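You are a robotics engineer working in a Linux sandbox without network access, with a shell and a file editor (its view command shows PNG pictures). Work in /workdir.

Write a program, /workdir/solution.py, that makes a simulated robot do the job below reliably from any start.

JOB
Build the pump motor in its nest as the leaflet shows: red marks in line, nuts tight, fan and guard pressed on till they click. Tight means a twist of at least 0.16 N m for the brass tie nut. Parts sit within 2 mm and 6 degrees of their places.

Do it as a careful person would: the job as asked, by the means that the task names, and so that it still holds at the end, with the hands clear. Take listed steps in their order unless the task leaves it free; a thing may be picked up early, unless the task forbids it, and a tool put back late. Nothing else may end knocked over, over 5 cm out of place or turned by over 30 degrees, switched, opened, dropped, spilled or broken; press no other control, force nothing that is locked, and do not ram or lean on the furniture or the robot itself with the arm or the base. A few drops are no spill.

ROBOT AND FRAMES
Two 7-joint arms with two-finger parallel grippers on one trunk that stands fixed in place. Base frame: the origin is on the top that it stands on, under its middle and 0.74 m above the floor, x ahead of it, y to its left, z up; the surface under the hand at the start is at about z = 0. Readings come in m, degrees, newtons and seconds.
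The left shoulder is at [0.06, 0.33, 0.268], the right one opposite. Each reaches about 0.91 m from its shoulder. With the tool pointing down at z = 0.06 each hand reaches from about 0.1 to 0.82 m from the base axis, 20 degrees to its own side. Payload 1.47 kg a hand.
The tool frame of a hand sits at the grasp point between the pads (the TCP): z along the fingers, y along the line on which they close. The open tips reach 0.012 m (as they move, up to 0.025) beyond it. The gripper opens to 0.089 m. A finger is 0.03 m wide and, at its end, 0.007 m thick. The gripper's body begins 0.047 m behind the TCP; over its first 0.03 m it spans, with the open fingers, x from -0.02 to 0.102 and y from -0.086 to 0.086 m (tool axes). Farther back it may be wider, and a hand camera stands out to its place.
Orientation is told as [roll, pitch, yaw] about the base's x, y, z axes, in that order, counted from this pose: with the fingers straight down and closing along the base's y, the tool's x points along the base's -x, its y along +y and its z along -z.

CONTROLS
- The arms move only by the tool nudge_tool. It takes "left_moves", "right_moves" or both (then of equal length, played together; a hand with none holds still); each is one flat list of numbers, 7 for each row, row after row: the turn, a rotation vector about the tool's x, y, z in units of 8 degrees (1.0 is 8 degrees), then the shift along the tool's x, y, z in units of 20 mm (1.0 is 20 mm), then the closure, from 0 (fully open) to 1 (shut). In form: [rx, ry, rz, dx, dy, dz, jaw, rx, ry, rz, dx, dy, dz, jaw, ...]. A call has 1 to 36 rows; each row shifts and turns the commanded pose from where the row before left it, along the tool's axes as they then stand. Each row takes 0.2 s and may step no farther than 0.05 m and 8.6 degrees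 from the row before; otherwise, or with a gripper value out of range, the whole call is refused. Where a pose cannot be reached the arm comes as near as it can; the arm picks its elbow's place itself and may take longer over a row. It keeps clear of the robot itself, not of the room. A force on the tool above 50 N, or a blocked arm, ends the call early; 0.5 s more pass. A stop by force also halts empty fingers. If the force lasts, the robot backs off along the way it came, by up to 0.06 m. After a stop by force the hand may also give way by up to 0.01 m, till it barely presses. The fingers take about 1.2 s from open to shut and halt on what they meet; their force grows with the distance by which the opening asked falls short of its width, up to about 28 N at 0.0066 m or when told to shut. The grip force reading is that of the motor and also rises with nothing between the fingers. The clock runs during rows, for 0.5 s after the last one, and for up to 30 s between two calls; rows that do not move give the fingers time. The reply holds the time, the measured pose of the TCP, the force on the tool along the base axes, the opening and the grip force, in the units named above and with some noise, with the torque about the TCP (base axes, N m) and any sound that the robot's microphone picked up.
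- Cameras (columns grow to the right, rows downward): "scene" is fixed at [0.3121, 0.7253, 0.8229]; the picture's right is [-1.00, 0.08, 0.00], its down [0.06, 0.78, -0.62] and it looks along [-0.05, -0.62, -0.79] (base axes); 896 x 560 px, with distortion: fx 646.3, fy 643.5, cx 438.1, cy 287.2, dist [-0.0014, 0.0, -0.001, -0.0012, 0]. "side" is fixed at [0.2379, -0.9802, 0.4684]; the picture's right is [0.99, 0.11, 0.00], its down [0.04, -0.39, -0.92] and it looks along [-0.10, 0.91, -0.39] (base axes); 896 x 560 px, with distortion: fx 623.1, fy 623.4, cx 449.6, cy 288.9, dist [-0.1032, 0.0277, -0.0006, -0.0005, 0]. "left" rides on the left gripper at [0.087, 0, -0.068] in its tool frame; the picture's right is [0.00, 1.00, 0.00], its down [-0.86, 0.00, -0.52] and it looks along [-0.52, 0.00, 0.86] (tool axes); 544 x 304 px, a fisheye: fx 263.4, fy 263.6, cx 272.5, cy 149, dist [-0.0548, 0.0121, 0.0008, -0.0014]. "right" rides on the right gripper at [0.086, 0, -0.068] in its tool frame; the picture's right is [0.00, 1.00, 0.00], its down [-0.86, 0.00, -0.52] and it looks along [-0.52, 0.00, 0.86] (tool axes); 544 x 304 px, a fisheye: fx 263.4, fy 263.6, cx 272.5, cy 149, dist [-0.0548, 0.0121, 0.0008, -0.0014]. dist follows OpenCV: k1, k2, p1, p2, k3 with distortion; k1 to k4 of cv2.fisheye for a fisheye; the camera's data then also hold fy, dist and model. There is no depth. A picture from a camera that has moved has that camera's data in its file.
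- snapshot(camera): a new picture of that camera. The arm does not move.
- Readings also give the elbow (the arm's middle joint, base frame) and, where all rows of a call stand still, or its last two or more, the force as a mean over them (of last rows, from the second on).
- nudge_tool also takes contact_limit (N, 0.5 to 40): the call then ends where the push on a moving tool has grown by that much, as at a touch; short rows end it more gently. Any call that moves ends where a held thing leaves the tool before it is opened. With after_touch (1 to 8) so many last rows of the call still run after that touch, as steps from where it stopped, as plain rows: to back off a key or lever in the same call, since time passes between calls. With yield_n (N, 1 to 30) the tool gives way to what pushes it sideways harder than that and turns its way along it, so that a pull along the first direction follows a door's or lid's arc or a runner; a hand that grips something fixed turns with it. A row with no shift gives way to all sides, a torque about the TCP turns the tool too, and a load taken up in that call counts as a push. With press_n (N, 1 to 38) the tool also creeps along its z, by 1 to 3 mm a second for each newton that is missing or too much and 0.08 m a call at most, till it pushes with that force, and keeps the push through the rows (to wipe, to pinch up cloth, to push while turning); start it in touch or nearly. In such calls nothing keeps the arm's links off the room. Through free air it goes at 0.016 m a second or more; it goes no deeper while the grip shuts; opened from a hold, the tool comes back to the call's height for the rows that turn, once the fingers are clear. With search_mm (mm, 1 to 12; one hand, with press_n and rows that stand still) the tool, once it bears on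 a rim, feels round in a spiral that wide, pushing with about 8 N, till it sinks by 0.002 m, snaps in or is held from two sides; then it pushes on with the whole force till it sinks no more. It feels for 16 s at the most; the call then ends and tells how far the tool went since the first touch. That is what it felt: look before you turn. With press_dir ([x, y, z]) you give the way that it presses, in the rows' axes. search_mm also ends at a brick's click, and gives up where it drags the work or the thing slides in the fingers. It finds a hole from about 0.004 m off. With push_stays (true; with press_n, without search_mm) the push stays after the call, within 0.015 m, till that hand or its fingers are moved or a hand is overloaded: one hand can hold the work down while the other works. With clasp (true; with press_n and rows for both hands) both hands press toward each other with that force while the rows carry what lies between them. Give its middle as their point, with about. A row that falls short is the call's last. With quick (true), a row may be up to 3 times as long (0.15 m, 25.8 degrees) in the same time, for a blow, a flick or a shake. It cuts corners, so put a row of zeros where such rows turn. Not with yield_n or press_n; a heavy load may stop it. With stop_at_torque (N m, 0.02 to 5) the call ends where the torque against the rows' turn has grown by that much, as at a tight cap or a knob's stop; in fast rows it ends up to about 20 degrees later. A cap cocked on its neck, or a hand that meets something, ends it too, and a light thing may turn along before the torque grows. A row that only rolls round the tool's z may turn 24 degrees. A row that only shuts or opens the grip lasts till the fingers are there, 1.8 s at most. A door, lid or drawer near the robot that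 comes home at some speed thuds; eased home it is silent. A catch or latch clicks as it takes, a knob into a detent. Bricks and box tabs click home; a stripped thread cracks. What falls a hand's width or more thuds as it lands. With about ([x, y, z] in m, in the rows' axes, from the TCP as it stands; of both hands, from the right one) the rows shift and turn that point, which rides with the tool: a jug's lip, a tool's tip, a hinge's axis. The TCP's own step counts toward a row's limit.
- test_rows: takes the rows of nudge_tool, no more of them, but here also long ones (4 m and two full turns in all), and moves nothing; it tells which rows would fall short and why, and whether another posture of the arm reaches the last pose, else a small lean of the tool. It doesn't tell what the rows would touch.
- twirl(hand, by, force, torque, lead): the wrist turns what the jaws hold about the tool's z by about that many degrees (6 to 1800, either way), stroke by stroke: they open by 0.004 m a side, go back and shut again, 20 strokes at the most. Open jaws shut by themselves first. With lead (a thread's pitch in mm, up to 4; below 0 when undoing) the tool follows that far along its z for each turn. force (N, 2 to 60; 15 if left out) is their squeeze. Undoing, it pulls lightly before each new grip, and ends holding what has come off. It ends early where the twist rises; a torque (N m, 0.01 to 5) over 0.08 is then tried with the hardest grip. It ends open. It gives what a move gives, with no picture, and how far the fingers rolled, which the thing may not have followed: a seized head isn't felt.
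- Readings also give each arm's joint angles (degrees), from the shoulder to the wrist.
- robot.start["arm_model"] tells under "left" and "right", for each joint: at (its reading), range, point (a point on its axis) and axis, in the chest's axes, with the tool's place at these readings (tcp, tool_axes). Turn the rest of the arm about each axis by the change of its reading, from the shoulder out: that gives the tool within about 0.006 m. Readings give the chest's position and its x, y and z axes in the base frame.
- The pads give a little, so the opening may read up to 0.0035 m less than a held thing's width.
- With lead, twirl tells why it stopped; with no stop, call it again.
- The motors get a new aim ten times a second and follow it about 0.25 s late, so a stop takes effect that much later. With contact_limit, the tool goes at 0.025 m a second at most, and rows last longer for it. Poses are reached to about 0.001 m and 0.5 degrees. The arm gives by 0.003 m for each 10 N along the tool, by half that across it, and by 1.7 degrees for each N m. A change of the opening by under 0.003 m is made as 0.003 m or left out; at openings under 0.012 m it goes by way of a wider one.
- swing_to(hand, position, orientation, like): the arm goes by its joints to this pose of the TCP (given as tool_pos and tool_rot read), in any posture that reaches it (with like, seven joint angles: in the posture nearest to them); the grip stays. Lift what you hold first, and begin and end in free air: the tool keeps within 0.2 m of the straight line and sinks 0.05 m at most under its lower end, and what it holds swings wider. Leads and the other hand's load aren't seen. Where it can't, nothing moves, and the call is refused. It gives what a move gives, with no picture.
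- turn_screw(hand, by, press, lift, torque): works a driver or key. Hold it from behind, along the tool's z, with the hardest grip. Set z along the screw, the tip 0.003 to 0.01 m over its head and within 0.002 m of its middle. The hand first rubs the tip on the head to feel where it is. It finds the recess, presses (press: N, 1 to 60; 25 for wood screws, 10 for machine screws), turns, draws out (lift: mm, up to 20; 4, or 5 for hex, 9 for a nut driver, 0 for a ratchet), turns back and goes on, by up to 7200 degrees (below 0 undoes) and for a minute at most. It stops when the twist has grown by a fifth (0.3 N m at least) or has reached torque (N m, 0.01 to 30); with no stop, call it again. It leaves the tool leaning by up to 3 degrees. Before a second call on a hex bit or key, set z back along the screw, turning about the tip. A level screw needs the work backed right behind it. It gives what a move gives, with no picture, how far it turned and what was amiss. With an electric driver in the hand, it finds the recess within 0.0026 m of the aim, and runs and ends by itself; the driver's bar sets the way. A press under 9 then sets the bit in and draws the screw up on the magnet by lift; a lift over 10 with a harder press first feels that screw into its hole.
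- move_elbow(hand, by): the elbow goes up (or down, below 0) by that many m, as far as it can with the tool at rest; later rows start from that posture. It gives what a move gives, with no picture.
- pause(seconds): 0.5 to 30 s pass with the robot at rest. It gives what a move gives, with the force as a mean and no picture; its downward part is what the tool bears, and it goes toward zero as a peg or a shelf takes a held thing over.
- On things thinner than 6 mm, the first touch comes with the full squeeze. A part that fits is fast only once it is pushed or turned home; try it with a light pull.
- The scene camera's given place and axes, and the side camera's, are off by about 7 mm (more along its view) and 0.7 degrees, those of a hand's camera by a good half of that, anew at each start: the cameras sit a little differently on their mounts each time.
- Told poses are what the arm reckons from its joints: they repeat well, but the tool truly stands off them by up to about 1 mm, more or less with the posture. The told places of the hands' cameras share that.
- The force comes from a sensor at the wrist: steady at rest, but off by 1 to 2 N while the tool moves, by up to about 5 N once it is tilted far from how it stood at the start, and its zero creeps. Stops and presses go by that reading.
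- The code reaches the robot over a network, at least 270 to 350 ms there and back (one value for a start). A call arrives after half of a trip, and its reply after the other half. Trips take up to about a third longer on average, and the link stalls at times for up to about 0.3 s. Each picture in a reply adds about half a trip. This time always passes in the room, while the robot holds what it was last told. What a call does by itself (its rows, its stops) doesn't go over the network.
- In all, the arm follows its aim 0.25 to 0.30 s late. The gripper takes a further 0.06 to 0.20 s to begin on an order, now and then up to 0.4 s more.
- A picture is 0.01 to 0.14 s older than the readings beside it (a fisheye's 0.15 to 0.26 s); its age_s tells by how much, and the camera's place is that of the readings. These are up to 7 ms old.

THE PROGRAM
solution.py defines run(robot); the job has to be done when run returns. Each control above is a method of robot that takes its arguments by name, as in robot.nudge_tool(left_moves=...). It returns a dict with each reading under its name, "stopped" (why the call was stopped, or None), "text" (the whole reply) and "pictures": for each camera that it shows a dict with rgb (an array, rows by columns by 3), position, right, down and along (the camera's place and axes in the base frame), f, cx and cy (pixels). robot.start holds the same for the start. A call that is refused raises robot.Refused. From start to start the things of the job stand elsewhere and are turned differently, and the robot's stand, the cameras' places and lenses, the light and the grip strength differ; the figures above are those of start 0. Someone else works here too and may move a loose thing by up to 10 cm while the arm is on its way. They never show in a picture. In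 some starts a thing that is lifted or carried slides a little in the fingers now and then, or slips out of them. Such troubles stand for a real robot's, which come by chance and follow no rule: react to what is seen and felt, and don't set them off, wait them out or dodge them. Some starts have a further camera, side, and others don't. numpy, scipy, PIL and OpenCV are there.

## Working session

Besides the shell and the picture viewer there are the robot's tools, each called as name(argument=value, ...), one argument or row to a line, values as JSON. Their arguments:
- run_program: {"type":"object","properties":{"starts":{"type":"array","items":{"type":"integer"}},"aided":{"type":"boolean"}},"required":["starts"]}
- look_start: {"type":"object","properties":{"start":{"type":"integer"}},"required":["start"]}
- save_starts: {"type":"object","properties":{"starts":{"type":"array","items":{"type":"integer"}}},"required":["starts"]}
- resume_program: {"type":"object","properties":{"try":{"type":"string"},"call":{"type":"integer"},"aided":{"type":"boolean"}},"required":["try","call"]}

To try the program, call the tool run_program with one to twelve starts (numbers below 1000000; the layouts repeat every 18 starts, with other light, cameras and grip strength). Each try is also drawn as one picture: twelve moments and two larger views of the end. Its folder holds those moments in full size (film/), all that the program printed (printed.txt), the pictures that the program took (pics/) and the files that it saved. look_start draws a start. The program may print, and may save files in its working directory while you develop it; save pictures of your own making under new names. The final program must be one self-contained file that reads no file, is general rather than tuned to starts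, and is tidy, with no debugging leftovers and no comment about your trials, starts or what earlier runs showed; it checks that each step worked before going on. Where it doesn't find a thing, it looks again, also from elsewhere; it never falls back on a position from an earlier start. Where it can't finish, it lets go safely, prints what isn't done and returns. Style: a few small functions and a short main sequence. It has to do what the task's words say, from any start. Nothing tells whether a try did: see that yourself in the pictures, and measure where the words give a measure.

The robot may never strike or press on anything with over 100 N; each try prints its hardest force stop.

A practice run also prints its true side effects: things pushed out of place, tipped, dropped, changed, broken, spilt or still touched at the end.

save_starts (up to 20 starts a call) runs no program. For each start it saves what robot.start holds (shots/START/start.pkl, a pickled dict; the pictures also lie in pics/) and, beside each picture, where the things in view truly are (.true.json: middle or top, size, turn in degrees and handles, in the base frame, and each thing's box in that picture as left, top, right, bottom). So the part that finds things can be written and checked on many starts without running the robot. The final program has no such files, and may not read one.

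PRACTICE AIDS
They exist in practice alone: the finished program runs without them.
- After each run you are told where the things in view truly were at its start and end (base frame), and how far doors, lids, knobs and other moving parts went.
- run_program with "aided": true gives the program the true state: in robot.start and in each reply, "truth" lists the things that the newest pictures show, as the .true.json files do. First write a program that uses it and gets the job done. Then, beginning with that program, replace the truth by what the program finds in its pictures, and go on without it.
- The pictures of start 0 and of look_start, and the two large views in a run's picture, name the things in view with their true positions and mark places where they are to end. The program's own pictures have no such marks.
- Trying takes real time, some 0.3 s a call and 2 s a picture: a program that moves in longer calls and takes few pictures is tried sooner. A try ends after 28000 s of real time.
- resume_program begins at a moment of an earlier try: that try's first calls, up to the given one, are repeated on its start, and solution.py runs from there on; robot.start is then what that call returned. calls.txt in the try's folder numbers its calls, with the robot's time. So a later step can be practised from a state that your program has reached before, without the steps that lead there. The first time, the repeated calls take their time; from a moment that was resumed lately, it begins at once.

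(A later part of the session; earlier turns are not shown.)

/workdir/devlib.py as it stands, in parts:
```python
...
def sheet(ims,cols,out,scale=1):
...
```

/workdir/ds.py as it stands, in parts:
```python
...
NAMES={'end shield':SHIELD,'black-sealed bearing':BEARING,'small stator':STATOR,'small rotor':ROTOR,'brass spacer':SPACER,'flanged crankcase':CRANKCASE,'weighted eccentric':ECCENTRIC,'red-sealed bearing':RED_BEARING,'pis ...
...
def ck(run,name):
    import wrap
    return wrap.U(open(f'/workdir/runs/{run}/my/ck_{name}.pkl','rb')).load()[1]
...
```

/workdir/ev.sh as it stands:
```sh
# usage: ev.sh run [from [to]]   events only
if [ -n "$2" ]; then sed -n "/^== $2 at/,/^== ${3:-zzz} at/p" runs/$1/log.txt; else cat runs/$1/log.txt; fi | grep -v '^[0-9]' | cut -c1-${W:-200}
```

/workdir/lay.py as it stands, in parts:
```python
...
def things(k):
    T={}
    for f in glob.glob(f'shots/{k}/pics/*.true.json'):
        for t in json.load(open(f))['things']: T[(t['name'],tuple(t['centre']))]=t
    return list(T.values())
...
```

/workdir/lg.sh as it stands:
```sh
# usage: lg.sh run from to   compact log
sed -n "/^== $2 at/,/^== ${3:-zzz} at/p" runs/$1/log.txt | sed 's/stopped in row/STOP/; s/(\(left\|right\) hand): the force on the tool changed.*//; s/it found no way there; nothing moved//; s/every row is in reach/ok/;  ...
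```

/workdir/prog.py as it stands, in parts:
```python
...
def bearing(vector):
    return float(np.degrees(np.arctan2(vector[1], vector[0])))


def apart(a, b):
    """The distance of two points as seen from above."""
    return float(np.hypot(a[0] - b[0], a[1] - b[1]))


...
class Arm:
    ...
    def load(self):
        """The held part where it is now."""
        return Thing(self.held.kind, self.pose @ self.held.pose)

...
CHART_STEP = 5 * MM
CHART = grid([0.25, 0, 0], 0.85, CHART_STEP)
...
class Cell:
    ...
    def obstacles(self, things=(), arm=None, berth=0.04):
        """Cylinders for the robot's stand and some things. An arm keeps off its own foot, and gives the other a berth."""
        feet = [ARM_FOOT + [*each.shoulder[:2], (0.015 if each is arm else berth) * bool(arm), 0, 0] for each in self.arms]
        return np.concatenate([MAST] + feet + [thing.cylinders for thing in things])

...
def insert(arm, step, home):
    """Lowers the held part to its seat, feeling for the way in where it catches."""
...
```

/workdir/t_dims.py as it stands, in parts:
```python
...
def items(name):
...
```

```bash
cd /workdir && sh lg.sh 017_start63 s6 s9 | head -120
```

```text
== s6 at call 433 cpu 54
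434 807.7 nudge r  p[23.2 -748.5 379.9] r[0.0 0.0 85.0] F[0.39 0.0 -0.44] g36.8
435 810.5 swing l  p[428.1 435.5 279.5] r[0.5 -0.2 -132.5] F[0.2 -0.9 -0.2] g86.4 q[-19 -18 2 127 1 71 30]
436 813.2 swing l  p[23.1 748.0 380.0] r[0.1 -0.2 -85.0] F[0.4 -0.7 0.1] g86.4 q[-92 -10 -2 103 0 88 0]
437 816.3 swing r  p[449.2 -546.2 248.8] r[0.1 -0.1 147.3] F[0.3 0.0 -0.7] g36.8 q[-28 -5 -1 119 0 66 4]
438 818.6 swing r  p[395.2 -76.8 123.1] r[0.0 -0.1 -150.1] F[0.5 -0.2 -0.8] g36.8 q[24 0 13 136 0 44 7]
439 test ok
OVER nut right rank 0 lean 0 heading 30 crowd 0.0
440 820.8 nudge r  p[396.1 -76.4 122.6] r[0.0 -0.1 -150.1] F[0.42 -0.17 -0.56] g36.8
441 snap right takenut
CONFIRM 1.89 nut [396.0 -76.3 0.0] y0 t0 ERR 0.0,0.7,0.0
442 824.4 nudge r contact=10 p[396.2 -76.2 69.2] r[0.0 -0.2 -150.1] F[0.7 -0.4 -0.7] g36.8
443 825.5 nudge r  p[396.3 -76.1 69.4] r[0.0 -0.1 -150.1] F[0.56 -0.3 -0.62] g36.8
444 snap right takenut
CONFIRM 1.79 nut [395.8 -76.3 0.3] y0 t0 ERR -0.2,0.7,0.3
445 828.3 nudge r contact=5 p[395.6 -76.7 39.7] r[0.1 0.0 -149.8] F[0.2 0.0 -0.5] g36.8
446 830.2 nudge r contact=5 p[395.8 -76.5 29.4] r[0.1 0.1 -149.8] F[0.8 -0.1 -0.7] g36.8
447 832.1 nudge r  p[395.8 -76.5 29.2] r[0.1 0.1 -149.8] F[0.78 -0.05 -0.5] g20.4
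448 833.5 nudge r  p[396.0 -76.6 69.7] r[0.0 0.1 -149.8] F[0.3 0.0 -1.4] g20.4
449 835.2 nudge r  p[394.9 -76.2 122.6] r[0.1 0.0 -149.8] F[0.5 -0.1 -0.6] g20.4
TAKEN right nut [394.8 -76.3 93.8] y-0 t0 ERR -0.2,-0.3,0.8
450 836.9 swing r  p[277.6 0.8 173.0] r[0.1 0.0 -119.4] F[0.3 -0.3 -1.2] g20.4 q[57 -10 0 137 0 53 -4]
451 test ok
452 838.4 nudge r  p[278.0 0.7 172.8] r[0.1 -0.1 -119.5] F[0.42 -0.02 -1.14] g20.4
453 snap right linenut
454 841.8 nudge r contact=10 p[300.3 40.0 172.7] r[0.0 0.5 -119.5] F[0.6 -0.1 -0.9] g20.4
455 842.9 nudge r  p[300.2 39.9 172.9] r[0.0 0.5 -119.5] F[0.54 -0.05 -0.97] g20.4
456 snap right linenut
LOAD [-1.  -0.1 -0. ] nut [299.3 39.9 144.1] y30 t0 ERR -0.7,-0.1,0.1
MOTOR 0.54 [-0.8  0.4] -0.2
MOTOR 0.58 [-1.   0.8] -0.1
HOME [300.1  40.7 107.8]
457 846.9 nudge r contact=4 p[299.6 40.2 122.1] r[0.1 -0.2 -119.5] F[0.31 -0.02 -0.91] g20.4
458 848.6 nudge r contact=4 p[300.7 40.4 120.3] r[0.4 0.2 -119.4] F[0.36 0.08 -0.74] g20.4
459 851.0 nudge r contact=4 p[299.9 40.1 113.1] r[0.1 0.2 -119.4] F[0.1 -0.4 -0.3] g20.4  STOP 7
460 912.8 twirl r by=1800 force=15 torque=0.24 lead=1.0 p[300.2 39.6 109.4] r[0.2 0.7 80.4] F[0.71 -0.26 -0.28] g31.6  fingers rolled: 1060.0 | strokes: 7
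461 973.4 twirl r by=1800 force=15 torque=0.24 lead=1.0 p[300.4 39.8 106.3] r[0.7 0.5 90.4] F[0.34 -0.19 -0.5] g31.6  fingers rolled: 890.0 | strokes: 6
462 1022.8 twirl r by=1800 force=15 torque=0.24 lead=1.0 p[299.9 38.4 104.5] r[-0.2 -1.1 -157.8] F[0.39 -0.11 -0.46] g31.6  fingers rolled: 389.0 | strokes: 5 | stopped: 
463 1023.8 nudge r  p[299.9 38.4 104.5] r[-0.2 -1.1 -157.8] F[0.4 -0.11 -0.47] g31.6
464 1025.7 nudge r  p[300.1 40.2 173.4] r[-0.2 -1.0 -157.8] F[0.7 -0.3 -0.6] g31.6
465 1027.4 nudge r  p[278.1 0.8 172.5] r[-0.2 -1.0 -157.9] F[0.6 0.3 -0.8] g31.6
466 1028.5 nudge r  p[278.1 0.7 172.3] r[-0.2 -1.1 -157.8] F[0.49 0.14 -0.46] g31.6
467 snap right seatnut
MOTOR 0.33 [0.  0.9] -2.1
SEATED nut True TRUE shiel 0.2,-0.1 z10 y-2 t0; black 0.2,0.9 z21 y30 t0; stato 0.2,-0.1 z18 y144 t0; rotor 0.2,0.9 z17 y-41 t0; space 0.2,0.9 z56 y97 t0; crank 0.2,0.6 z
== s7 at call 467 cpu 55
468 1030.4 nudge r  p[278.1 0.7 172.3] r[-0.2 -1.0 -157.8] F[0.51 0.14 -0.44] g36.4
469 1032.5 swing r  p[346.2 -187.9 123.3] r[-0.2 -0.1 -134.9] F[0.9 0.3 -0.7] g36.4 q[26 -20 0 156 0 44 -19]
470 test ok
OVER nut right rank 0 lean 0 heading 45 crowd 0.0
471 1034.1 nudge r  p[346.1 -187.5 123.5] r[-0.1 -0.2 -134.9] F[0.72 0.34 -0.29] g36.4
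472 snap right takenut
CONFIRM 1.90 nut [344.8 -187.1 0.0] y-0 t0 ERR -0.2,-0.1,0.0
473 1037.8 nudge r contact=10 p[345.8 -187.8 68.1] r[0.0 0.2 -134.9] F[0.5 0.1 -0.5] g36.4
474 1039.0 nudge r  p[346.1 -187.7 68.4] r[0.0 0.3 -134.9] F[0.63 0.09 -0.46] g36.4
475 snap right takenut
CONFIRM 1.84 nut [344.7 -187.1 0.3] y-0 t0 ERR -0.3,-0.1,0.3
476 1041.8 nudge r contact=5 p[344.6 -187.6 39.5] r[0.0 0.1 -135.4] F[0.4 -0.1 -0.1] g36.4
477 1043.5 nudge r contact=5 p[344.4 -186.5 29.8] r[-0.1 0.1 -134.9] F[0.3 0.1 -0.3] g36.4
478 1045.2 nudge r  p[344.4 -186.6 29.9] r[-0.2 -0.4 -134.9] F[0.37 0.2 -0.14] g20.8
479 1046.7 nudge r  p[344.3 -186.9 69.2] r[-0.1 -0.2 -134.9] F[0.6 0.2 -0.9] g20.8
480 1048.5 nudge r  p[345.2 -187.3 124.1] r[-0.1 -0.2 -134.9] F[0.6 -0.2 -0.8] g20.8
TAKEN right nut [345.1 -187.4 94.5] y-0 t0 ERR 0.1,-0.4,0.5
481 1050.5 swing r  p[188.6 1.5 174.2] r[-0.3 -0.5 -119.4] F[0.7 0.2 -0.6] g20.8 q[67 -18 2 144 1 54 7]
482 test ok
483 1052.1 nudge r  p[189.0 1.1 174.0] r[-0.2 -0.5 -119.5] F[0.64 0.12 -0.57] g20.8
484 snap right linenut
485 1055.4 nudge r contact=10 p[211.2 40.7 173.8] r[-0.2 -0.5 -119.5] F[0.6 0.2 -0.9] g20.8
486 1056.5 nudge r  p[211.1 40.5 173.8] r[-0.2 -0.5 -119.5] F[0.28 0.02 -1.02] g20.8
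487 snap right linenut
LOAD [-0.9  0.   0.1] nut [210.0 40.3 144.3] y15 t0 ERR -1.0,-0.7,0.3
MOTOR 0.45 [ 0.8 -0.7] -2.0
MOTOR 0.40 [ 0.7 -0.7] -1.6
HOME [212.9  40.7 108.5]
488 1060.7 nudge r contact=4 p[212.3 40.3 122.0] r[-0.4 0.0 -121.4] F[0.83 -0.08 -0.95] g20.8
489 1062.1 nudge r contact=4 p[213.3 40.9 120.9] r[0.0 -0.8 -121.5] F[0.29 0.16 -0.67] g20.8
490 1064.8 nudge r contact=4 p[212.0 41.5 113.8] r[-0.2 -0.2 -121.4] F[0.0 0.0 0.1] g20.8  STOP 9
491 1125.3 twirl r by=1800 force=15 torque=0.24 lead=1.0 p[211.3 41.4 111.2] r[-0.6 -0.5 -166.5] F[0.41 -0.36 -0.35] g31.6  fingers rolled: 765.0 | strokes: 7
492 1177.5 twirl r by=1800 force=15 torque=0.24 lead=1.0 p[210.7 41.7 108.9] r[0.1 0.2 -1.1] F[0.39 -0.28 -0.58] g31.6  fingers rolled: 360.0 | strokes: 7 | stopped: the 
493 1178.6 nudge r  p[210.7 41.7 108.9] r[0.1 0.2 -1.1] F[0.35 -0.25 -0.55] g31.6
494 1180.6 nudge r  p[213.2 41.0 174.5] r[0.1 0.2 -1.1] F[0.7 -0.4 -0.3] g31.6
495 1181.6 nudge r  p[210.9 39.8 173.0] r[0.1 0.2 -1.1] F[0.4 0.2 -0.8] g31.6
496 1183.1 nudge r  p[188.7 1.6 173.7] r[0.1 0.2 -1.1] F[0.7 -0.4 -0.8] g31.6
497 1184.3 nudge r  p[188.8 2.0 173.8] r[0.1 0.2 -1.1] F[0.84 -0.26 -0.71] g31.6
498 snap right seatnut
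MOTOR 0.33 [-1.4  0.1] -1.0
SEATED nut False TRUE shiel -0.5,-0.8 z10 y-1 t0; black -0.5,-0.8 z21 y31 t0; stato -0.5,-0.8 z18 y145 t0; rotor -0.5,-0.8 z17 y-38 t0; space -0.5,-0.8 z56 y101 t0; crank
== s8 at call 498 cpu 55
499 1187.1 nudge l  p[23.2 748.1 379.9] r[0.0 -0.2 -85.0] F[0.02 -0.46 -0.08] g41.6
500 1189.6 swing r  p[454.2 -410.2 280.0] r[-0.6 1.5 -136.9] F[0.1 0.0 -0.6] g31.6 q[-24 -15 10 124 4 71 -58]
501 1192.0 swing r  p[22.0 -748.3 379.5] r[-0.2 -0.1 84.7] F[0.1 0.2 -0.1] g31.6 q[-92 -10 -3 103 0 87 0]
502 1194.4 swing l  p[253.4 425.5 122.5] r[0.1 -10.1 -150.0] F[0.0 -0.5 -0.2] g41.6 q[-26 -36 0 165 0 61 3]
503 test ok
504 1197.2 nudge l contact=10 p[218.3 408.3 123.0] r[0.0 -10.1 -150.1] F[0.0 -0.4 -0.4] g41.6
OVER black left rank 1 lean -10 heading 30 crowd 0.0
505 1198.3 nudge l  p[218.5 408.4 123.1] r[0.0 -10.1 -150.1] F[0.08 -0.31 -0.34] g41.6
506 snap left takeblack
CONFIRM 1.84 black [223.1 411.2 0.0] y0 t0 ERR 0.1,0.2,0.0
507 1202.5 nudge l contact=10 p[218.2 408.0 62.8] r[0.0 -9.8 -150.1] F[-0.2 -0.5 -0.2] g41.6
508 1203.5 nudge l  p[218.3 408.1 63.0] r[0.0 -9.8 -150.1] F[-0.15 -0.54 -0.25] g41.6
509 snap left takeblack
CONFIRM 1.67 black [223.4 411.2 0.8] y0 t0 ERR 0.4,0.2,0.8
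510 1206.1 nudge l contact=5 p[217.8 408.0 39.0] r[0.0 -9.9 -149.6] F[-0.1 -0.7 -0.3] g41.6
511 1207.8 nudge l contact=5 p[218.2 408.5 30.6] r[0.0 -9.9 -150.1] F[0.0 -0.6 -0.1] g41.6
512 1209.7 nudge l  p[218.2 408.5 30.6] r[0.0 -9.9 -150.1] F[0.01 -0.38 -0.05] g25.6
513 1211.1 nudge l  p[218.5 407.1 63.1] r[-0.1 -10.2 -150.1] F[0.0 -0.5 -0.2] g25.6
514 1213.1 nudge l  p[218.2 408.3 123.6] r[-0.1 -10.2 -150.1] F[0.1 -0.4 -0.6] g25.6
515 1214.6 nudge l  p[254.5 425.1 123.1] r[-0.1 -10.2 -150.1] F[-0.2 -0.6 -0.6] g25.6
TAKEN left black [259.1 427.8 93.2] y-0 t0 ERR 0.1,-0.2,0.2
516 1218.0 swing l  p[386.6 -4.9 124.6] r[0.1 -9.8 134.3] F[0.0 -0.2 -0.6] g25.6 q[44 14 1 116 0 60 0]
517 test ok
518 1220.2 nudge l  p[385.8 -6.3 124.2] r[0.1 -9.9 134.3] F[0.03 -0.34 -0.53] g25.6
519 snap left asideblack
520 1224.2 nudge l contact=10 p[385.3 -5.6 62.2] r[0.1 -9.9 133.8] F[-0.1 -0.3 -0.4] g25.6
521 1225.8 nudge l contact=10 p[386.8 -6.3 43.4] r[-0.4 -9.8 134.5] F[-0.1 -0.3 -0.7] g25.6
522 1230.4 nudge l contact=3 p[386.6 -6.0 30.7] r[0.1 -9.9 134.4] F[-0.3 -0.1 0.0] g25.6  STOP 19
523 1231.9 nudge l  p[386.6 -6.0 30.6] r[0.1 -9.9 134.4] F[-0.24 -0.07 -0.27] g41.6
524 1233.4 nudge l  p[384.8 -5.2 62.0] r[0.1 -9.9 134.4] F[-0.2 -0.3 -0.5] g41.6
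525 1235.3 nudge l  p[386.1 -6.3 123.7] r[0.1 -9.9 134.4] F[-0.2 -0.4 -0.7] g41.6
526 1236.5 nudge l  p[386.2 -6.3 123.8] r[0.1 -9.9 134.4] F[-0.24 -0.33 -0.5] g41.6
```

View /workdir/start0/pics/000_scene.png

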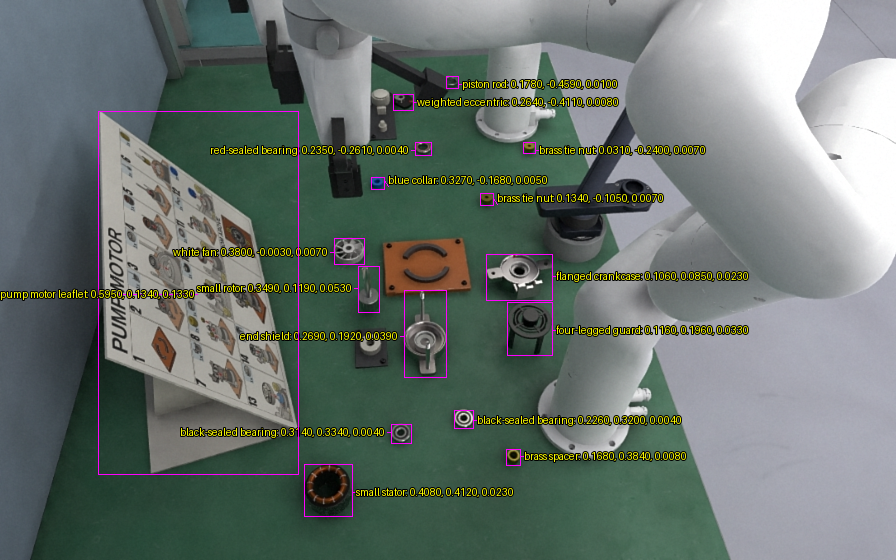

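```bash
cd /workdir && for r in 017_start55 017_start60 017_start62 017_start63 017_start65 017_start70 016_start0 016_start4 016_start7; do echo "# $r"; grep -B1 -E 'twirl|SEATED nut' runs/$r/log.txt | grep -E 'twirl|SEATED|contact=4' | sed 's/by=1800 force=15 torque=0.24 lead=1.0//; s/SEATED nut \(True\|False\) TRUE.*crank/SEATED \1 crank/; s/ r\[.*\] g/ g/; s/stopped in row/STOP/; s/(\(left\|right\) hand): the force.*//' | cut -c1-190; done; cat runs/017_start63/calls.txt | sed -n 458,464p | cut -c1-300
```

```text
# 017_start55
465 876.0 nudge r contact=4 p[299.2 -158.7 113.7] g20.3  STOP 9 
466 938.2 twirl r  p[298.9 -158.2 109.8] g31.7  fingers rolled: 1110.0 | strokes: 7
467 998.5 twirl r  p[299.0 -158.1 108.3] g31.7  fingers rolled: 900.0 | strokes: 6
468 1063.6 twirl r  p[298.2 -160.3 106.3] g30.7  fingers rolled: 442.0 | strokes: 7
469 1079.9 twirl r  p[297.9 -161.4 105.8] g31.7  fingers rolled: 55.0 | strokes: 2 | stopped: the twist at the wrist rose to the torque asked for
SEATED True crank 0.8,0.5 z48 y-2 t5; nut 3.1,43.8 z77 y12 t0
498 1122.7 nudge r contact=4 p[211.1 -159.7 115.0] g20.8  STOP 8 
499 1185.0 twirl r  p[209.8 -158.0 119.8] g31.7  fingers rolled: 1100.0 | strokes: 7
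500 1251.1 twirl r  p[209.8 -157.7 120.6] g31.7  fingers rolled: 900.0 | strokes: 6
501 1321.7 twirl r  p[209.9 -157.4 123.8] g0.0  fingers rolled: 720.0 | strokes: 5 | stopped: the grip shut on nothing
SEATED False crank -0.3,0.3 z48 y0 t6; nut 0.8,43.5 z77 y14 t0; nut -0.3,-43.5 z84 y93 t6
# 017_start60
416 762.3 nudge r contact=4 p[300.4 -111.0 112.8] g20.8  STOP 9 
417 825.0 twirl r  p[300.0 -110.3 109.5] g32.0  fingers rolled: 1100.0 | strokes: 7
418 885.2 twirl r  p[299.9 -110.7 107.7] g32.0  fingers rolled: 900.0 | strokes: 6
419 943.0 twirl r  p[298.5 -111.8 105.5] g31.6  fingers rolled: 408.0 | strokes: 7 | stopped: the twist at the wrist rose to the torque asked for
SEATED True crank 0.6,0.5 z49 y-1 t4; nut 1.5,43.9 z77 y-180 t0
447 984.5 nudge r contact=4 p[211.3 -108.6 113.8] g20.8  STOP 7 
448 1053.7 twirl r  p[210.9 -108.6 112.1] g31.6  fingers rolled: 733.0 | strokes: 9 | stopped: it turns too hard, or the strokes slip, at about 0.18 N m
SEATED True crank -0.3,-0.5 z49 y-0 t3; nut 0.3,43.8 z77 y-178 t0; nut 1.0,-44.2 z82 y-61 t0
# 017_start62
420 770.0 nudge r contact=4 p[299.9 -160.3 113.8] g20.5  STOP 9 
421 833.4 twirl r  p[300.0 -161.6 109.1] g31.7  fingers rolled: 1110.0 | strokes: 7
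422 894.4 twirl r  p[298.4 -161.6 107.0] g31.7  fingers rolled: 900.0 | strokes: 6
423 952.2 twirl r  p[298.7 -162.1 105.4] g31.7  fingers rolled: 406.0 | strokes: 7 | stopped: the twist at the wrist rose to the torque asked for
SEATED True crank -0.2,0.6 z49 y-2 t4; nut 1.6,43.9 z77 y-7 t0
# 017_start63
459 851.0 nudge r contact=4 p[299.9 40.1 113.1] g20.4  STOP 7 
460 912.8 twirl r  p[300.2 39.6 109.4] g31.6  fingers rolled: 1060.0 | strokes: 7
461 973.4 twirl r  p[300.4 39.8 106.3] g31.6  fingers rolled: 890.0 | strokes: 6
462 1022.8 twirl r  p[299.9 38.4 104.5] g31.6  fingers rolled: 389.0 | strokes: 5 | stopped: it turns too hard, or the strokes slip, at about 0.22 N m
SEATED True crank 0.2,0.6 z49 y-2 t3; nut 2.4,43.9 z77 y-53 t0
490 1064.8 nudge r contact=4 p[212.0 41.5 113.8] g20.8  STOP 9 
491 1125.3 twirl r  p[211.3 41.4 111.2] g31.6  fingers rolled: 765.0 | strokes: 7
492 1177.5 twirl r  p[210.7 41.7 108.9] g31.6  fingers rolled: 360.0 | strokes: 7 | stopped: the twist at the wrist rose to the torque asked for
SEATED False crank -0.5,-0.3 z50 y-2 t2; nut 0.4,43.2 z77 y-50 t0; nut -1.3,-44.9 z81 y18 t0
# 017_start65
# 017_start70
620 1186.1 nudge r contact=4 p[324.0 -184.0 113.8] g20.7  STOP 8 
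621 1248.6 twirl r  p[325.1 -186.1 111.2] g31.4  fingers rolled: 1100.0 | strokes: 7
622 1309.0 twirl r  p[325.8 -186.2 107.3] g31.4  fingers rolled: 900.0 | strokes: 6
623 1382.3 twirl r  p[326.4 -185.4 105.2] g31.8  fingers rolled: 431.0 | strokes: 9 | stopped: the twist at the wrist rose to the torque asked for
SEATED True crank -0.5,0.2 z49 y-3 t5; nut 1.9,44.5 z77 y152 t0
677 1467.6 nudge l contact=4 p[260.4 -245.8 112.7] g20.7  STOP 9 
678 1515.2 twirl l  p[260.8 -245.0 111.4] g31.4  fingers rolled: 373.0 | strokes: 7 | stopped: it turns too hard, or the strokes slip, at about 0.19 N m
SEATED True crank -0.5,0.6 z49 y-0 t4; nut 0.5,44.3 z77 y155 t0; nut 0.3,-43.5 z83 y-152 t0
# 016_start0
# 016_start4
# 016_start7
458 848.6 s nudge_tool
459 851.0 s nudge_tool
460 912.8 s twirl
461 973.4 s twirl
462 1022.8 s twirl
463 1023.8 s nudge_tool
464 1025.7 s nudge_tool
```

```bash
cd /workdir && cat > /tmp/tm.py <<'E'
import os,glob,re,sys,numpy as np
R=sorted(glob.glob('/workdir/runs/%s_*'%sys.argv[1]))
t0=min(os.path.getmtime(r+'/my/start.pkl') for r in R)
for r in R:
    clock={}
    last=0
    for l in open(r+'/log.txt'):
        m=re.match(r'(\d+) ([\d.]+) ',l)
        if m: last=float(m[2])
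        m=re.match(r'(\d+) snap',l)
        if m: clock[int(m[1])]=last
    F=sorted(glob.glob(r+'/my/0*.pkl')+glob.glob(r+'/my/1*.pkl'))
    a=[(round((os.path.getmtime(f)-t0)/60,1),clock.get(int(os.path.basename(f)[:4]))) for f in F]
    print(r[-7:],len(F),round((os.path.getmtime(r+'/my/start.pkl')-t0)/60,1),[a[int(i)] for i in np.linspace(0,len(a)-1,6)])
E
python /tmp/tm.py 017; for r in 58 63; do grep SEATED runs/017_start$r/log.txt | sed -n '9,$p' | sed 's/TRUE.*rotor/rotor/; s/space.*crank/crank/; s/nut [^;]*;//g' | cut -c1-330; done
```

```text
start55 170 0.9 [(1.1, 7.6), (7.7, 240.2), (16.2, 679.8), (39.2, 1460.8), (54.8, 1977.0), (73.8, 2500.3)]
start56 48 0.9 [(1.1, 8.7), (2.2, 51.3), (3.7, 101.3), (5.5, 175.1), (8.3, 257.9), (10.7, 369.0)]
start57 42 1.6 [(1.9, 12.7), (3.0, 51.0), (4.2, 88.0), (5.7, 152.0), (8.2, 228.0), (9.9, 315.4)]
start58 128 1.5 [(1.8, 14.0), (6.3, 199.8), (12.3, 454.7), (19.3, 791.1), (35.4, 1355.0), (42.3, 1611.4)]
start59 47 0.9 [(1.2, 11.7), (2.2, 55.0), (3.8, 105.8), (5.3, 166.7), (8.0, 239.7), (9.7, 321.2)]
start60 102 0.1 [(0.3, 9.2), (3.8, 153.8), (8.5, 326.4), (12.0, 507.4), (17.4, 734.6), (29.9, 1206.0)]
start62 83 0.1 [(0.3, 7.5), (2.4, 94.5), (6.7, 236.6), (10.4, 419.9), (14.1, 590.6), (24.2, 957.7)]
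start63 131 0.1 [(0.3, 9.2), (4.9, 190.9), (12.4, 529.7), (18.7, 820.8), (35.0, 1372.4), (47.4, 1716.7)]
start65 84 0.8 [(1.1, 14.2), (3.9, 125.9), (8.3, 294.3), (12.3, 507.3), (17.9, 779.5), (22.6, 1021.1)]
start70 118 0.0 [(0.2, 7.8), (3.8, 154.7), (11.5, 451.7), (16.8, 715.8), (23.6, 1079.9), (39.0, 1595.8)]
SEATED black False rotor -0.4,-0.3 z17 y-24 t0; crank -0.4,0.4 z50 y-2 t3;  nut 1.5,43.7 z77 y3 t0
SEATED eccen True rotor -0.5,-0.3 z17 y-23 t0; crank -0.5,0.3 z50 y-1 t3; eccen -0.5,0.5 z80 y3 t2;  nut 1.0,43.7 z77 y4 t0
SEATED red True rotor 0.5,1.9 z17 y2 t0; crank 0.5,1.9 z50 y1 t3; eccen 0.6,1.1 z80 y12 t2; red -2.5,0.9 z89 y2 t2;  nut 0.0,44.9 z77 y6 t0
SEATED black True rotor 1.3,-1.3 z17 y-33 t0; crank 0.2,-0.4 z50 y3 t2;  nut 3.9,-45.2 z81 y23 t0
SEATED eccen True rotor 0.7,0.7 z17 y-35 t0; crank -0.3,0.6 z50 y1 t2; eccen 0.7,0.7 z80 y-0 t2;  nut 1.1,-44.3 z81 y21 t0
SEATED red False rotor -1.5,2.9 z17 y-17 t2; crank -1.5,2.1 z50 y1 t2; eccen -1.5,3.7 z80 y3 t2; red -4.5,3.9 z88 y-93 t2;  nut 0.6,-42.1 z81 y21 t0
SEATED rod True rotor -0.4,-0.5 z17 y-17 t1; crank -0.4,-0.4 z50 y1 t2; eccen -0.4,0.3 z80 y3 t2; red -3.4,0.5 z88 y-92 t2; rod -23.4,0.5 z75 y1 t2;  nut 1.5,-44.5 z81 y21 t0
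SEATED colla True rotor -0.7,-0.5 z17 y-19 t1; crank -0.7,-0.4 z50 y-1 t2; eccen -0.7,0.3 z80 y1 t2; red -3.7,0.6 z88 y-94 t2; rod -23.7,1.2 z75 y-1 t2; colla -0.7,0.5 z96 y45 t2;  nut -0.2,-44.6 z81 y19 t0
SEATED fan True rotor -0.7,-0.1 z17 y-19 t2; crank -0.7,0.0 z50 y-1 t2; eccen -0.7,0.5 z80 y3 t2; red -3.7,1.0 z88 y-93 t2; rod -23.6,1.5 z75 y-2 t2; colla -0.7,0.9 z97 y47 t2;   fan -0.7,0.9 z106 y174 t2
SEATED guard True rotor -0.0,-1.0 z17 y-18 t2; crank -0.0,-1.0 z50 y-1 t2; eccen -1.0,-0.2 z80 y3 t2; red -4.0,0.1 z88 y-92 t2; rod -23.0,-0.4 z75 y-1 t2; colla -0.0,0.0 z96 y48 t2;   fan -0.0,0.0 z106 y175 t2; guard -0.0,0.0 z73 y1 t2
```

```bash
cd /workdir && for r in 60 62 65 70; do echo "# $r"; grep -n 'STOPPED' runs/017_start$r/log.txt; n=$(grep -n 'STOPPED' runs/017_start$r/log.txt | cut -d: -f1); sed -n "$((n-75)),${n}p" runs/017_start$r/log.txt | grep -E 'test|REFUSED|swing|LOCATED' | sed 's/F\[[^]]*\]//; s/would fall short: //; s/no clear posture reaches the last pose from here/NOPOST/;s/another posture of the arm reaches the last pose/OTHERPOST/' | tail -9 | cut -c1-230; done
```

```text
# 60
768:PRINT STOPPED no hand can get at the red-sealed bearing 10
579 1283.0 swing l  p[152.6 -65.2 181.2] r[-0.1 -0.1 176.7]  g47.6 q[74 -9 3 134 1 54 73] 
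580 1284.6 swing l  p[171.7 -192.3 121.0] r[-0.3 0.0 165.0]  g47.6 q[77 19 1 110 -1 50 64] 
581 test left hand row 2 (row 2: the arm would meet the other arm; short by 0.02 m and 0.0 degrees; NOPOST; it does with the tool turned by [-14.0, 4
583 1288.3 swing l  p[220.5 21.8 383.4] r[0.1 0.0 154.4]  g47.6 q[66 -24 -3 115 -1 89 38] 
584 1292.7 swing l  p[171.4 -191.4 121.0] r[-0.2 0.0 -30.0]  g47.6 q[80 19 -2 111 1 50 -133] 
585 test left hand row 2 (row 2: the arm would meet the other arm; short by 0.02 m and 0.0 degrees; NOPOST; it does with the tool turned by [-13.0, 8
587 1298.6 swing l  p[203.5 13.3 383.4] r[0.0 0.1 151.2]  g47.6 q[64 -24 1 115 0 89 36] 
588 1300.7 swing l  p[171.2 -191.3 120.5] r[-0.2 0.0 -164.8]  g47.6 q[74 19 4 111 -2 50 94] 
589 test left hand row 2 (row 2: the arm would meet the other arm; short by 0.02 m and 0.0 degrees; OTHERPOST)
# 62
608:PRINT STOPPED no hand can get at the brass tie nut 7
473 1047.4 swing l  p[224.4 -231.7 122.6] r[-0.2 -10.1 165.1]  g36.7 q[71 32 0 89 9 65 51] 
474 test left hand row 2, 3 (row 2: the arm would meet the other arm; short by 0.014 m and 0.0 degrees; NOPOST)
476 1051.5 swing l  p[224.1 -231.9 170.5] r[-0.1 -10.0 165.2]  g36.7 q[71 30 0 85 9 71 52] 
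477 1054.5 swing l  p[576.2 163.4 254.3] r[1.8 -6.5 -158.9]  g36.7 q[16 16 0 91 6 77 35] 
478 1056.7 swing l  p[439.7 631.1 324.6] r[2.1 -2.7 -122.5]  g36.7 q[-36 3 -3 98 3 82 17] 
479 1058.8 swing l  p[23.0 747.1 380.6] r[0.2 -0.1 -85.1]  g36.7 q[-92 -11 -3 103 0 88 0] 
480 1060.8 swing r  p[290.8 -508.5 252.0] r[-4.8 -14.8 120.2]  g36.7 q[-44 -25 -1 136 8 82 14] 
481 1062.8 swing r  p[188.5 -251.6 124.4] r[0.4 -29.7 150.0]  g36.3 q[5 -40 1 169 17 77 28] 
482 test right hand row 3, 4, 5, 6 (row 3: the arm would meet the robot's body; short by 0.011 m and 0.0 degrees; NOPOST)
# 65
703:PRINT STOPPED no hand can get at the brass tie nut 6
566 1106.0 swing l  p[264.6 208.4 227.5] r[0.6 -26.4 151.3]  g36.7 q[30 -22 -1 138 1 91 1] 
567 1108.2 swing l  p[50.3 201.6 169.6] r[-0.1 -40.0 89.9]  g36.7 q[90 -28 2 155 2 93 1] 
568 1109.5 swing l  p[50.1 201.4 124.3] r[0.0 -40.1 90.0]  g36.7 q[89 -22 3 159 2 83 0] 
569 test left hand row 4, 5, 6, 7 (row 4: the arm would meet the robot's body; short by 0.019 m and 0.0 degrees; OTHERPOST)
571 1114.1 swing l  p[146.0 -6.6 383.0] r[-0.2 0.0 141.1]  g36.7 q[73 -24 2 115 1 89 36] 
572 1115.9 swing l  p[-9.4 162.2 407.7] r[-0.2 0.2 75.6]  g36.7 q[108 -53 2 127 1 106 6] 
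573 1118.9 swing l  p[-84.0 216.2 391.3] r[-0.1 0.0 107.2]  g36.7 q[136 -54 2 130 2 104 65] 
574 1121.2 swing l  p[-2.6 217.2 125.1] r[0.1 -39.8 60.1]  g36.7 q[120 -22 -1 159 0 83 0] 
575 test left hand row 2, 3, 4, 5, 6, 7 (row 2: the arm would meet the robot's body; short by 0.005 m and 0.0 degrees; NOPOST; it does with the tool 
# 70
952:PRINT STOPPED no hand can get at the eccentric 9
763 1705.1 swing r  p[224.7 -406.2 408.0] r[-0.1 0.3 163.5]  g36.3 q[-25 -53 0 127 0 106 -9] 
764 1707.5 swing r  p[22.7 -748.1 380.0] r[-0.2 0.1 84.9]  g36.3 q[-91 -11 -4 103 0 87 0] 
765 1712.4 swing l  p[254.3 192.5 230.2] r[-0.1 0.0 -93.8]  g35.5 q[33 -49 2 156 2 74 120] 
766 1714.1 swing l  p[235.0 64.4 300.2] r[0.1 -0.1 -79.1]  g35.5 q[53 -32 3 134 2 78 156] 
767 1715.8 swing l  p[142.0 180.4 458.2] r[0.0 0.0 -93.8]  g35.5 q[56 -50 2 116 2 113 144] 
768 1718.7 swing l  p[-251.9 299.8 424.2] r[0.1 -0.1 73.0]  g35.5 q[131 -34 27 110 15 100 50] 
769 1720.8 swing l  p[-182.8 75.9 302.2] r[0.1 -0.3 43.8]  g35.5 q[129 -25 4 128 2 76 -4] 
- swing_to REFUSED it found no way there; nothing moved {'position': [-0.222, -0.02, 0.129], 'like': [128.83, 3.943, 0.0, 129.892, 0.002, 46.166, -29.388]}
- swing_to REFUSED it found no way there; nothing moved {'position': [-0.222, -0.02, 0.129], 'like': [128.833, 3.941, 0.0, 129.895, 0.002, 46.166, 30.614]}
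```

```bash
cd /workdir && for r in 62 65; do echo "# $r"; grep 'LOCATED nut' runs/017_start$r/log.txt; sed -n '/^== s[67] at/,$p' runs/017_start$r/log.txt | grep -B1 -E 'test.*row [0-9]' | grep -v '^--' | sed 's/F\[[^]]*\]//; s/would fall short: //; s/no clear posture reaches the last pose from here/NOPOST/;s/another posture of the arm reaches the last pose/OTHERPOST/; s/the arm would meet //; s/and 0.0 degrees//; s/^[0-9]* [0-9.]* swing//' | paste - - | cut -c1-270; done; python - <<'E'
import pickle
s=pickle.load(open('/workdir/shots/0/start.pkl','rb'))
import numpy as np
np.set_printoptions(precision=3,suppress=True)
for k,v in s['arm_model']['left'].items(): print(k,np.array(v).round(3).tolist())
E
```

```text
# 62
LOCATED nut [153.7 -272.0 -0.0] y-0 t0 ERR -0.3,0.0,-0.0
LOCATED nut [365.6 -219.2 -0.0] y-0 t0 ERR 0.6,-0.2,-0.0
 l  p[241.6 -248.6 211.1] r[-0.2 -10.0 150.0]  g36.7 q[69 36 2 69 5 83 40] 	435 test left hand row 1, 2, 3 (row 1: the other arm; short by 0.012 m ; NOPOST)
 l  p[241.8 -248.4 211.0] r[-0.2 9.9 -29.8]  g36.7 q[68 35 4 70 4 82 -140] 	439 test left hand row 1, 2, 3 (row 1: the other arm; short by 0.012 m ; NOPOST)
 l  p[227.1 -210.3 211.1] r[0.1 -9.9 -120.1]  g36.7 q[69 14 1 104 9 56 126] 	444 test left hand row 2, 3 (row 2: the other arm; short by 0.008 m ; NOPOST; it does with the tool turned by [7.0,
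 l  p[210.6 -204.8 124.3] r[0.1 19.8 105.2]  g36.7 q[72 13 3 126 -1 21 0] 	447 test left hand row 2, 3 (row 2: the other arm; short by 0.012 m ; NOPOST)
 l  p[221.0 -230.5 124.5] r[-0.1 -19.8 -165.0]  g36.7 q[66 30 2 95 22 60 70] 	452 test left hand row 3 (row 3: the other arm; short by 0.015 m ; OTHERPOST)
 l  p[231.5 -200.8 124.7] r[0.0 29.9 60.1]  g36.7 q[68 16 -1 121 47 34 -91] 	457 test left hand row 3 (row 3: the other arm; short by 0.022 m ; NOPOST; it does with the tool turned by [-14.0, 
 l  p[229.6 -256.8 124.2] r[-0.1 -20.1 -75.2]  g36.7 q[99 25 -26 112 23 27 163] 	461 test left hand row 6, 7 (row 6: the robot's body; short by 0.016 m ; NOPOST)
 l  p[232.1 -232.7 162.2] r[0.0 -10.0 -179.9]  g36.7 q[68 29 1 89 10 66 66] 	465 test left hand row 2, 3 (row 2: the other arm; short by 0.006 m ; NOPOST)
 l  p[249.6 -227.2 125.8] r[0.3 30.1 15.2]  g36.7 q[58 34 4 89 29 68 -118] 	468 test left hand row 3 (row 3: the other arm; short by 0.018 m ; NOPOST; it does with the tool turned by [-13.0, 
 l  p[215.7 -204.0 210.9] r[0.1 -9.9 -90.0]  g36.7 q[76 11 -4 110 4 51 160] 	471 test left hand row 2, 3 (row 2: the other arm; short by 0.011 m ; NOPOST)
 l  p[224.4 -231.7 122.6] r[-0.2 -10.1 165.1]  g36.7 q[71 32 0 89 9 65 51] 	474 test left hand row 2, 3 (row 2: the other arm; short by 0.014 m ; NOPOST)
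 r  p[188.5 -251.6 124.4] r[0.4 -29.7 150.0]  g36.3 q[5 -40 1 169 17 77 28] 	482 test right hand row 3, 4, 5, 6 (row 3: the robot's body; short by 0.011 m ; NOPOST)
# 65
LOCATED nut [157.6 37.3 -0.0] y-0 t0 ERR -0.4,0.3,-0.0
LOCATED nut [33.5 243.3 -0.0] y0 t0 ERR 0.5,0.3,-0.0
 r  p[57.5 140.5 158.9] r[-0.2 -20.0 75.1]  g36.3 q[87 -5 4 142 -13 24 -153] 	527 test right hand row 8, 9 (row 8: the robot's body; short by 0.004 m ; NOPOST)
 l  p[21.7 203.8 125.0] r[0.1 -29.8 74.8]  g36.7 q[105 -34 1 165 1 80 0] 	535 test left hand row 3, 4, 5, 6 (row 3: the robot's body; short by 0.017 m ; OTHERPOST)
 l  p[17.2 202.0 124.7] r[-0.1 -40.3 45.0]  g36.7 q[119 -22 4 159 -7 82 -10] 	539 test left hand row 2, 3, 4, 5, 6, 7 (row 2: the robot's body; short by 0.009 m ; NOPOST)
 l  p[24.2 200.0 124.0] r[0.0 -40.1 104.8]  g36.7 q[88 -23 1 160 10 82 9] 	544 test left hand row 2, 4, 5, 6, 7 (row 2: the robot's body; short by 0.006 m ; OTHERPOST)
 l  p[21.0 203.4 125.1] r[0.1 -30.4 60.0]  g36.7 q[111 -34 2 165 -2 80 -6] 	549 test left hand row 2, 3, 4, 5, 6 (row 2: the robot's body; short by 0.006 m ; NOPOST)
 r  p[64.3 168.3 125.0] r[0.0 -29.9 74.9]  g36.3 q[77 4 8 142 -49 8 -122] 	559 test right hand row 4, 5, 6, 7 (row 4: the robot's body; short by 0.017 m ; NOPOST)
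 l  p[50.1 201.4 124.3] r[0.0 -40.1 90.0]  g36.7 q[89 -22 3 159 2 83 0] 	569 test left hand row 4, 5, 6, 7 (row 4: the robot's body; short by 0.019 m ; OTHERPOST)
 l  p[-2.6 217.2 125.1] r[0.1 -39.8 60.1]  g36.7 q[120 -22 -1 159 0 83 0] 	575 test left hand row 2, 3, 4, 5, 6, 7 (row 2: the robot's body; short by 0.005 m ; NOPOST; it does with the tool 
at [52.61, -29.86, -17.65, 122.27, -8.81, 86.43, -142.25]
range [[-175.0, 175.0], [-116.0, 118.0], [-175.0, 175.0], [-3.0, 181.0], [-175.0, 175.0], [-95.0, 178.0], [-175.0, 175.0]]
point [[0.06, 0.33, 0.0], [0.06, 0.33, 0.0], [-0.029, 0.446, 0.254], [0.01, 0.421, 0.279], [0.292, 0.218, 0.334], [0.292, 0.218, 0.334], [0.352, 0.172, 0.237]]
axis [[0.0, 0.0, -1.0], [0.794, 0.607, 0.0], [0.302, -0.396, -0.867], [0.598, 0.788, -0.151], [-0.789, 0.611, 0.062], [0.612, 0.791, 0.002], [-0.002, -0.001, 1.0]]Traceback (most recent call last):
  File "<stdin>", line 5, in <module>
numpy._core._exceptions._UFuncOutputCastingError: Cannot cast ufunc 'multiply' output from dtype('float64') to dtype('bool') with casting rule 'same_kind'
```

```bash
cd /workdir && cat lay.py; cat > /tmp/aw.py <<'E'
import sys; sys.path.insert(0,'/workdir')
from ds import *
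import os
for k in range(18):
    out=[]
    for kk in (k,k+36):
        if not os.path.exists(f'/workdir/shots/{kk}/start.pkl'): continue
        s=pickle.load(open(f'/workdir/shots/{kk}/start.pkl','rb'))
        cp=np.array(s['chest position'])
        o=[]
        for t in things(kk):
            if t['name'] not in NAMES: continue
            c=np.array(t['centre'])
            for n,f in (('L',[0.06,0.33]),('R',[0.06,-0.33]),('M',[0,0])):
                d=apart(c,f)
                if d<(0.17 if n!='M' else 0.12): o.append(f"{t['name'].split()[-1][:5]} {n}{d*1e3:.0f}@{bearing(c[:2]-f):.0f}")
        out.append('; '.join(o))
    print(k,' || '.join(out))
E
python /tmp/aw.py
```

```text
from devlib import *
import json
def things(k):
    T={}
    for f in glob.glob(f'shots/{k}/pics/*.true.json'):
        for t in json.load(open(f))['things']: T[(t['name'],tuple(t['centre']))]=t
    return list(T.values())
if __name__=='__main__':
  ims=[]
  for k in range(18):
    c=load(f'shots/{k}/pics/000_scene.png')
    res=0.004;W,H=400,280
    im=plane(c,[0.3,0,0],[0,-1,0],[-1,0,0],W,H,res,cv2.INTER_AREA).copy()
    def px(p): return (int(-p[1]/res+W/2),int(-(p[0]-0.3)/res+H/2))
    for t in things(k):
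        box=cv2.boxPoints(((t['centre'][0],t['centre'][1]),(t['size'][0],t['size'][1]),t['yaw']))
        cv2.polylines(im,[np.array([px(b) for b in box])],True,(255,255,0),1)
    for s in(-1,1):
        cv2.circle(im,px([0.06,0.33*s]),int(0.21/res),(255,0,0),1); cv2.circle(im,px([0.06,0.33*s]),int(0.72/res),(255,0,255),1)
    cv2.circle(im,px([0,0]),int(0.045/res),(0,255,255),1)
    cv2.putText(im,str(k),(5,20),0,0.7,(255,255,255),2)
    ims.append(im)
  sheet(ims,5,'v/a.png')
0 beari L166@-3; space L121@27; nut R95@108; guard L145@-67 || beari L166@-3; space L121@27; nut R95@108; guard L145@-67
1 rotor R114@75; space L150@-76 || rotor R114@75; space L150@-76
2 beari L111@-30; colla M106@54 || beari L111@-30; colla M106@54
3 eccen L125@-79; nut L91@19 || eccen L125@-79; nut L91@19
4 space L103@105; colla R122@0; nut M120@40; guard L158@-108 || space L103@105; colla R122@0; nut M120@40; guard L158@-108
5 beari L161@0; nut R151@98 || beari L161@0; nut R151@98
6 beari R137@51; colla R164@7 || beari R137@51; colla R164@7
7 rotor M88@26; colla R98@20; nut R153@51 || rotor M88@26; colla R98@20; nut R153@51
8 shiel L151@-78; nut R110@32 || shiel L151@-78; nut R110@32
9 beari L116@-48 || beari L116@-48
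10 beari R141@59; stato M115@-30; space M79@-123; fan L108@-37 || beari R142@59; stato M115@-30; space M79@-123; fan L108@-37
11 shiel L166@111; space L132@-138; nut L91@-107; guard L159@14 || shiel L166@111; space L132@-138; nut L91@-107; guard L159@14
12 stato L118@-20 || stato L118@-20
13 space L120@24; beari M98@-167; nut L123@-34 || space L120@24; beari M98@-167; nut L123@-34
14 shiel L133@116; beari L79@-94; stato L150@21; nut L152@-95 || shiel L134@116; beari L79@-94; stato L149@21; nut L152@-95
15 beari R167@104; eccen R123@21; colla R146@-20; nut R104@-126; guard L112@-78 || beari R167@104; eccen R123@21; colla R146@-20; nut R104@-126; guard L112@-78
16 stato L154@-63; rotor M107@-146; space M96@152; fan R125@68; guard M119@101 || stato L154@-63; rotor M107@-146; space M96@152; fan R125@68; guard M119@101
17 beari L140@-93; crank R145@64; nut R148@8 || beari L140@-93; crank R145@64; nut R148@8
```

```bash
cd /workdir && cat > /tmp/ch.py <<'E'
import sys; sys.path.insert(0,'/workdir')
from ds import *
ims=[]
for r in sys.argv[1:]:
    c=ck(r,'end'); im=np.dstack([255-200*c.covered]*3).astype(np.uint8); im=cv2.resize(im,None,fx=2,fy=2,interpolation=0)
    px=lambda p:tuple(np.round((np.array(p[:2])-CHART[0,0,:2])[::-1]/CHART_STEP*2).astype(int))
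    for t in c.things:
        for x,y,rr,a,b in t.cylinders: cv2.circle(im,px((x,y)),int(rr/CHART_STEP*2),(255,0,0),1)
    for x,y,rr,a,b in c.obstacles(): cv2.circle(im,px((x,y)),int(rr/CHART_STEP*2),(0,0,255),1)
    ims.append(im[120:520,60:620][::-1,::-1]); print(r,[ (a.name,a.held.kind.name) for a in c.arms if a.held])
sheet(ims,2,'v/a.png')
E
python /tmp/ch.py 017_start56 017_start57 017_start58 017_start59; for r in 56 57 59; do sh ev.sh 017_start$r s0 | tail -7; done; sh ev.sh 017_start58 s11 | tail
```

```text
017_start56 [('left', 'end shield')]
017_start57 [('left', 'end shield')]
017_start58 [('right', 'piston rod')]
017_start59 [('left', 'end shield')]
OVER shiel left rank 1 lean 0 heading -89 crowd 0.0
CONFIRM 1.34 shiel [-179.7 81.3 0.3] y2 t0 ERR 0.3,0.3,0.3 y-0.4
CONFIRM 1.28 shiel [-179.6 81.0 0.9] y1 t0 ERR 0.4,0.0,0.9 y-0.5
TAKEN left shiel [-179.6 81.3 141.1] y1 t0 ERR 0.4,0.3,1.1 y0.3
PRINT STOPPED there is no bare spot for the end shield 0
== end at call 199 cpu 54
PRINT The hands are not clear: there is no bare spot for the end shield.
- swing_to REFUSED it found no way there; nothing moved {'position': [-0.249, -0.032, 0.172], 'like': [130.529, 4.661, 0.0, 121.022, 0.002, 54.317, -85.589]}
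- swing_to REFUSED it found no way there; nothing moved {'position': [-0.249, -0.031, 0.172], 'like': [130.549, 4.682, 0.0, 120.996, 0.006, 54.324, 49.428]}
- swing_to REFUSED it found no way there; nothing moved {'position': [-0.249, -0.031, 0.172], 'like': [130.542, 4.657, 0.0, 121.026, 0.003, 54.318, -40.577]}
- swing_to REFUSED it found no way there; nothing moved {'position': [-0.249, -0.032, 0.172], 'like': [130.519, 4.68, 0.0, 120.999, 0.003, 54.32, -145.6]}
- swing_to REFUSED it found no way there; nothing moved {'position': [-0.249, -0.031, 0.172], 'like': [130.55, 4.666, 0.0, 121.015, 0.004, 54.321, 4.43]}
- swing_to REFUSED it found no way there; nothing moved {'position': [-0.249, -0.032, 0.172], 'like': [130.539, 4.695, 0.0, 120.98, 0.006, 54.325, 94.418]}
PRINT The hands are not clear: there is no bare spot for the end shield.
TAKEN left shiel [290.9 414.0 141.6] y69 t0 ERR -0.1,0.0,0.6 y0.1
- swing_to REFUSED it found no way there; nothing moved {'position': [-0.249, -0.031, 0.172], 'like': [130.592, 4.624, 0.0, 121.092, -0.089, 54.21, 49.502]}
- swing_to REFUSED it found no way there; nothing moved {'position': [-0.249, -0.032, 0.172], 'like': [130.507, 4.639, 0.0, 121.077, 0.075, 54.201, -40.679]}
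- swing_to REFUSED it found no way there; nothing moved {'position': [-0.249, -0.032, 0.172], 'like': [130.523, 4.779, 0.0, 120.869, 0.064, 54.418, -145.656]}
PRINT STOPPED there is no bare spot for the end shield 0
== end at call 175 cpu 52
PRINT The hands are not clear: there is no bare spot for the end shield.
CONFIRM 1.27 rod [283.0 -299.4 3.3] y9 t10 ERR -1.2,-0.8,0.0 y-1.2
CONFIRM 1.19 rod [282.9 -299.3 3.4] y11 t10 ERR -1.3,-0.7,0.1 y0.7
PRINT Trying again: the fingers didn't close on the piston rod.
OVER rod right rank 1 lean -5 heading -169 crowd 0.41
CONFIRM 1.27 rod [283.4 -299.1 3.5] y10 t10 ERR -0.8,-0.5,0.2 y-0.3
CONFIRM 1.19 rod [283.5 -299.2 3.5] y10 t10 ERR -0.7,-0.6,0.2 y-0.5
TAKEN right rod [322.5 -293.3 102.7] y9 t10 ERR -0.8,0.3,99.4 y-0.6
PRINT STOPPED there is no bare spot for the piston rod 11
== end at call 733 cpu 111
PRINT The hands are not clear: there is no bare spot for the piston rod.
```

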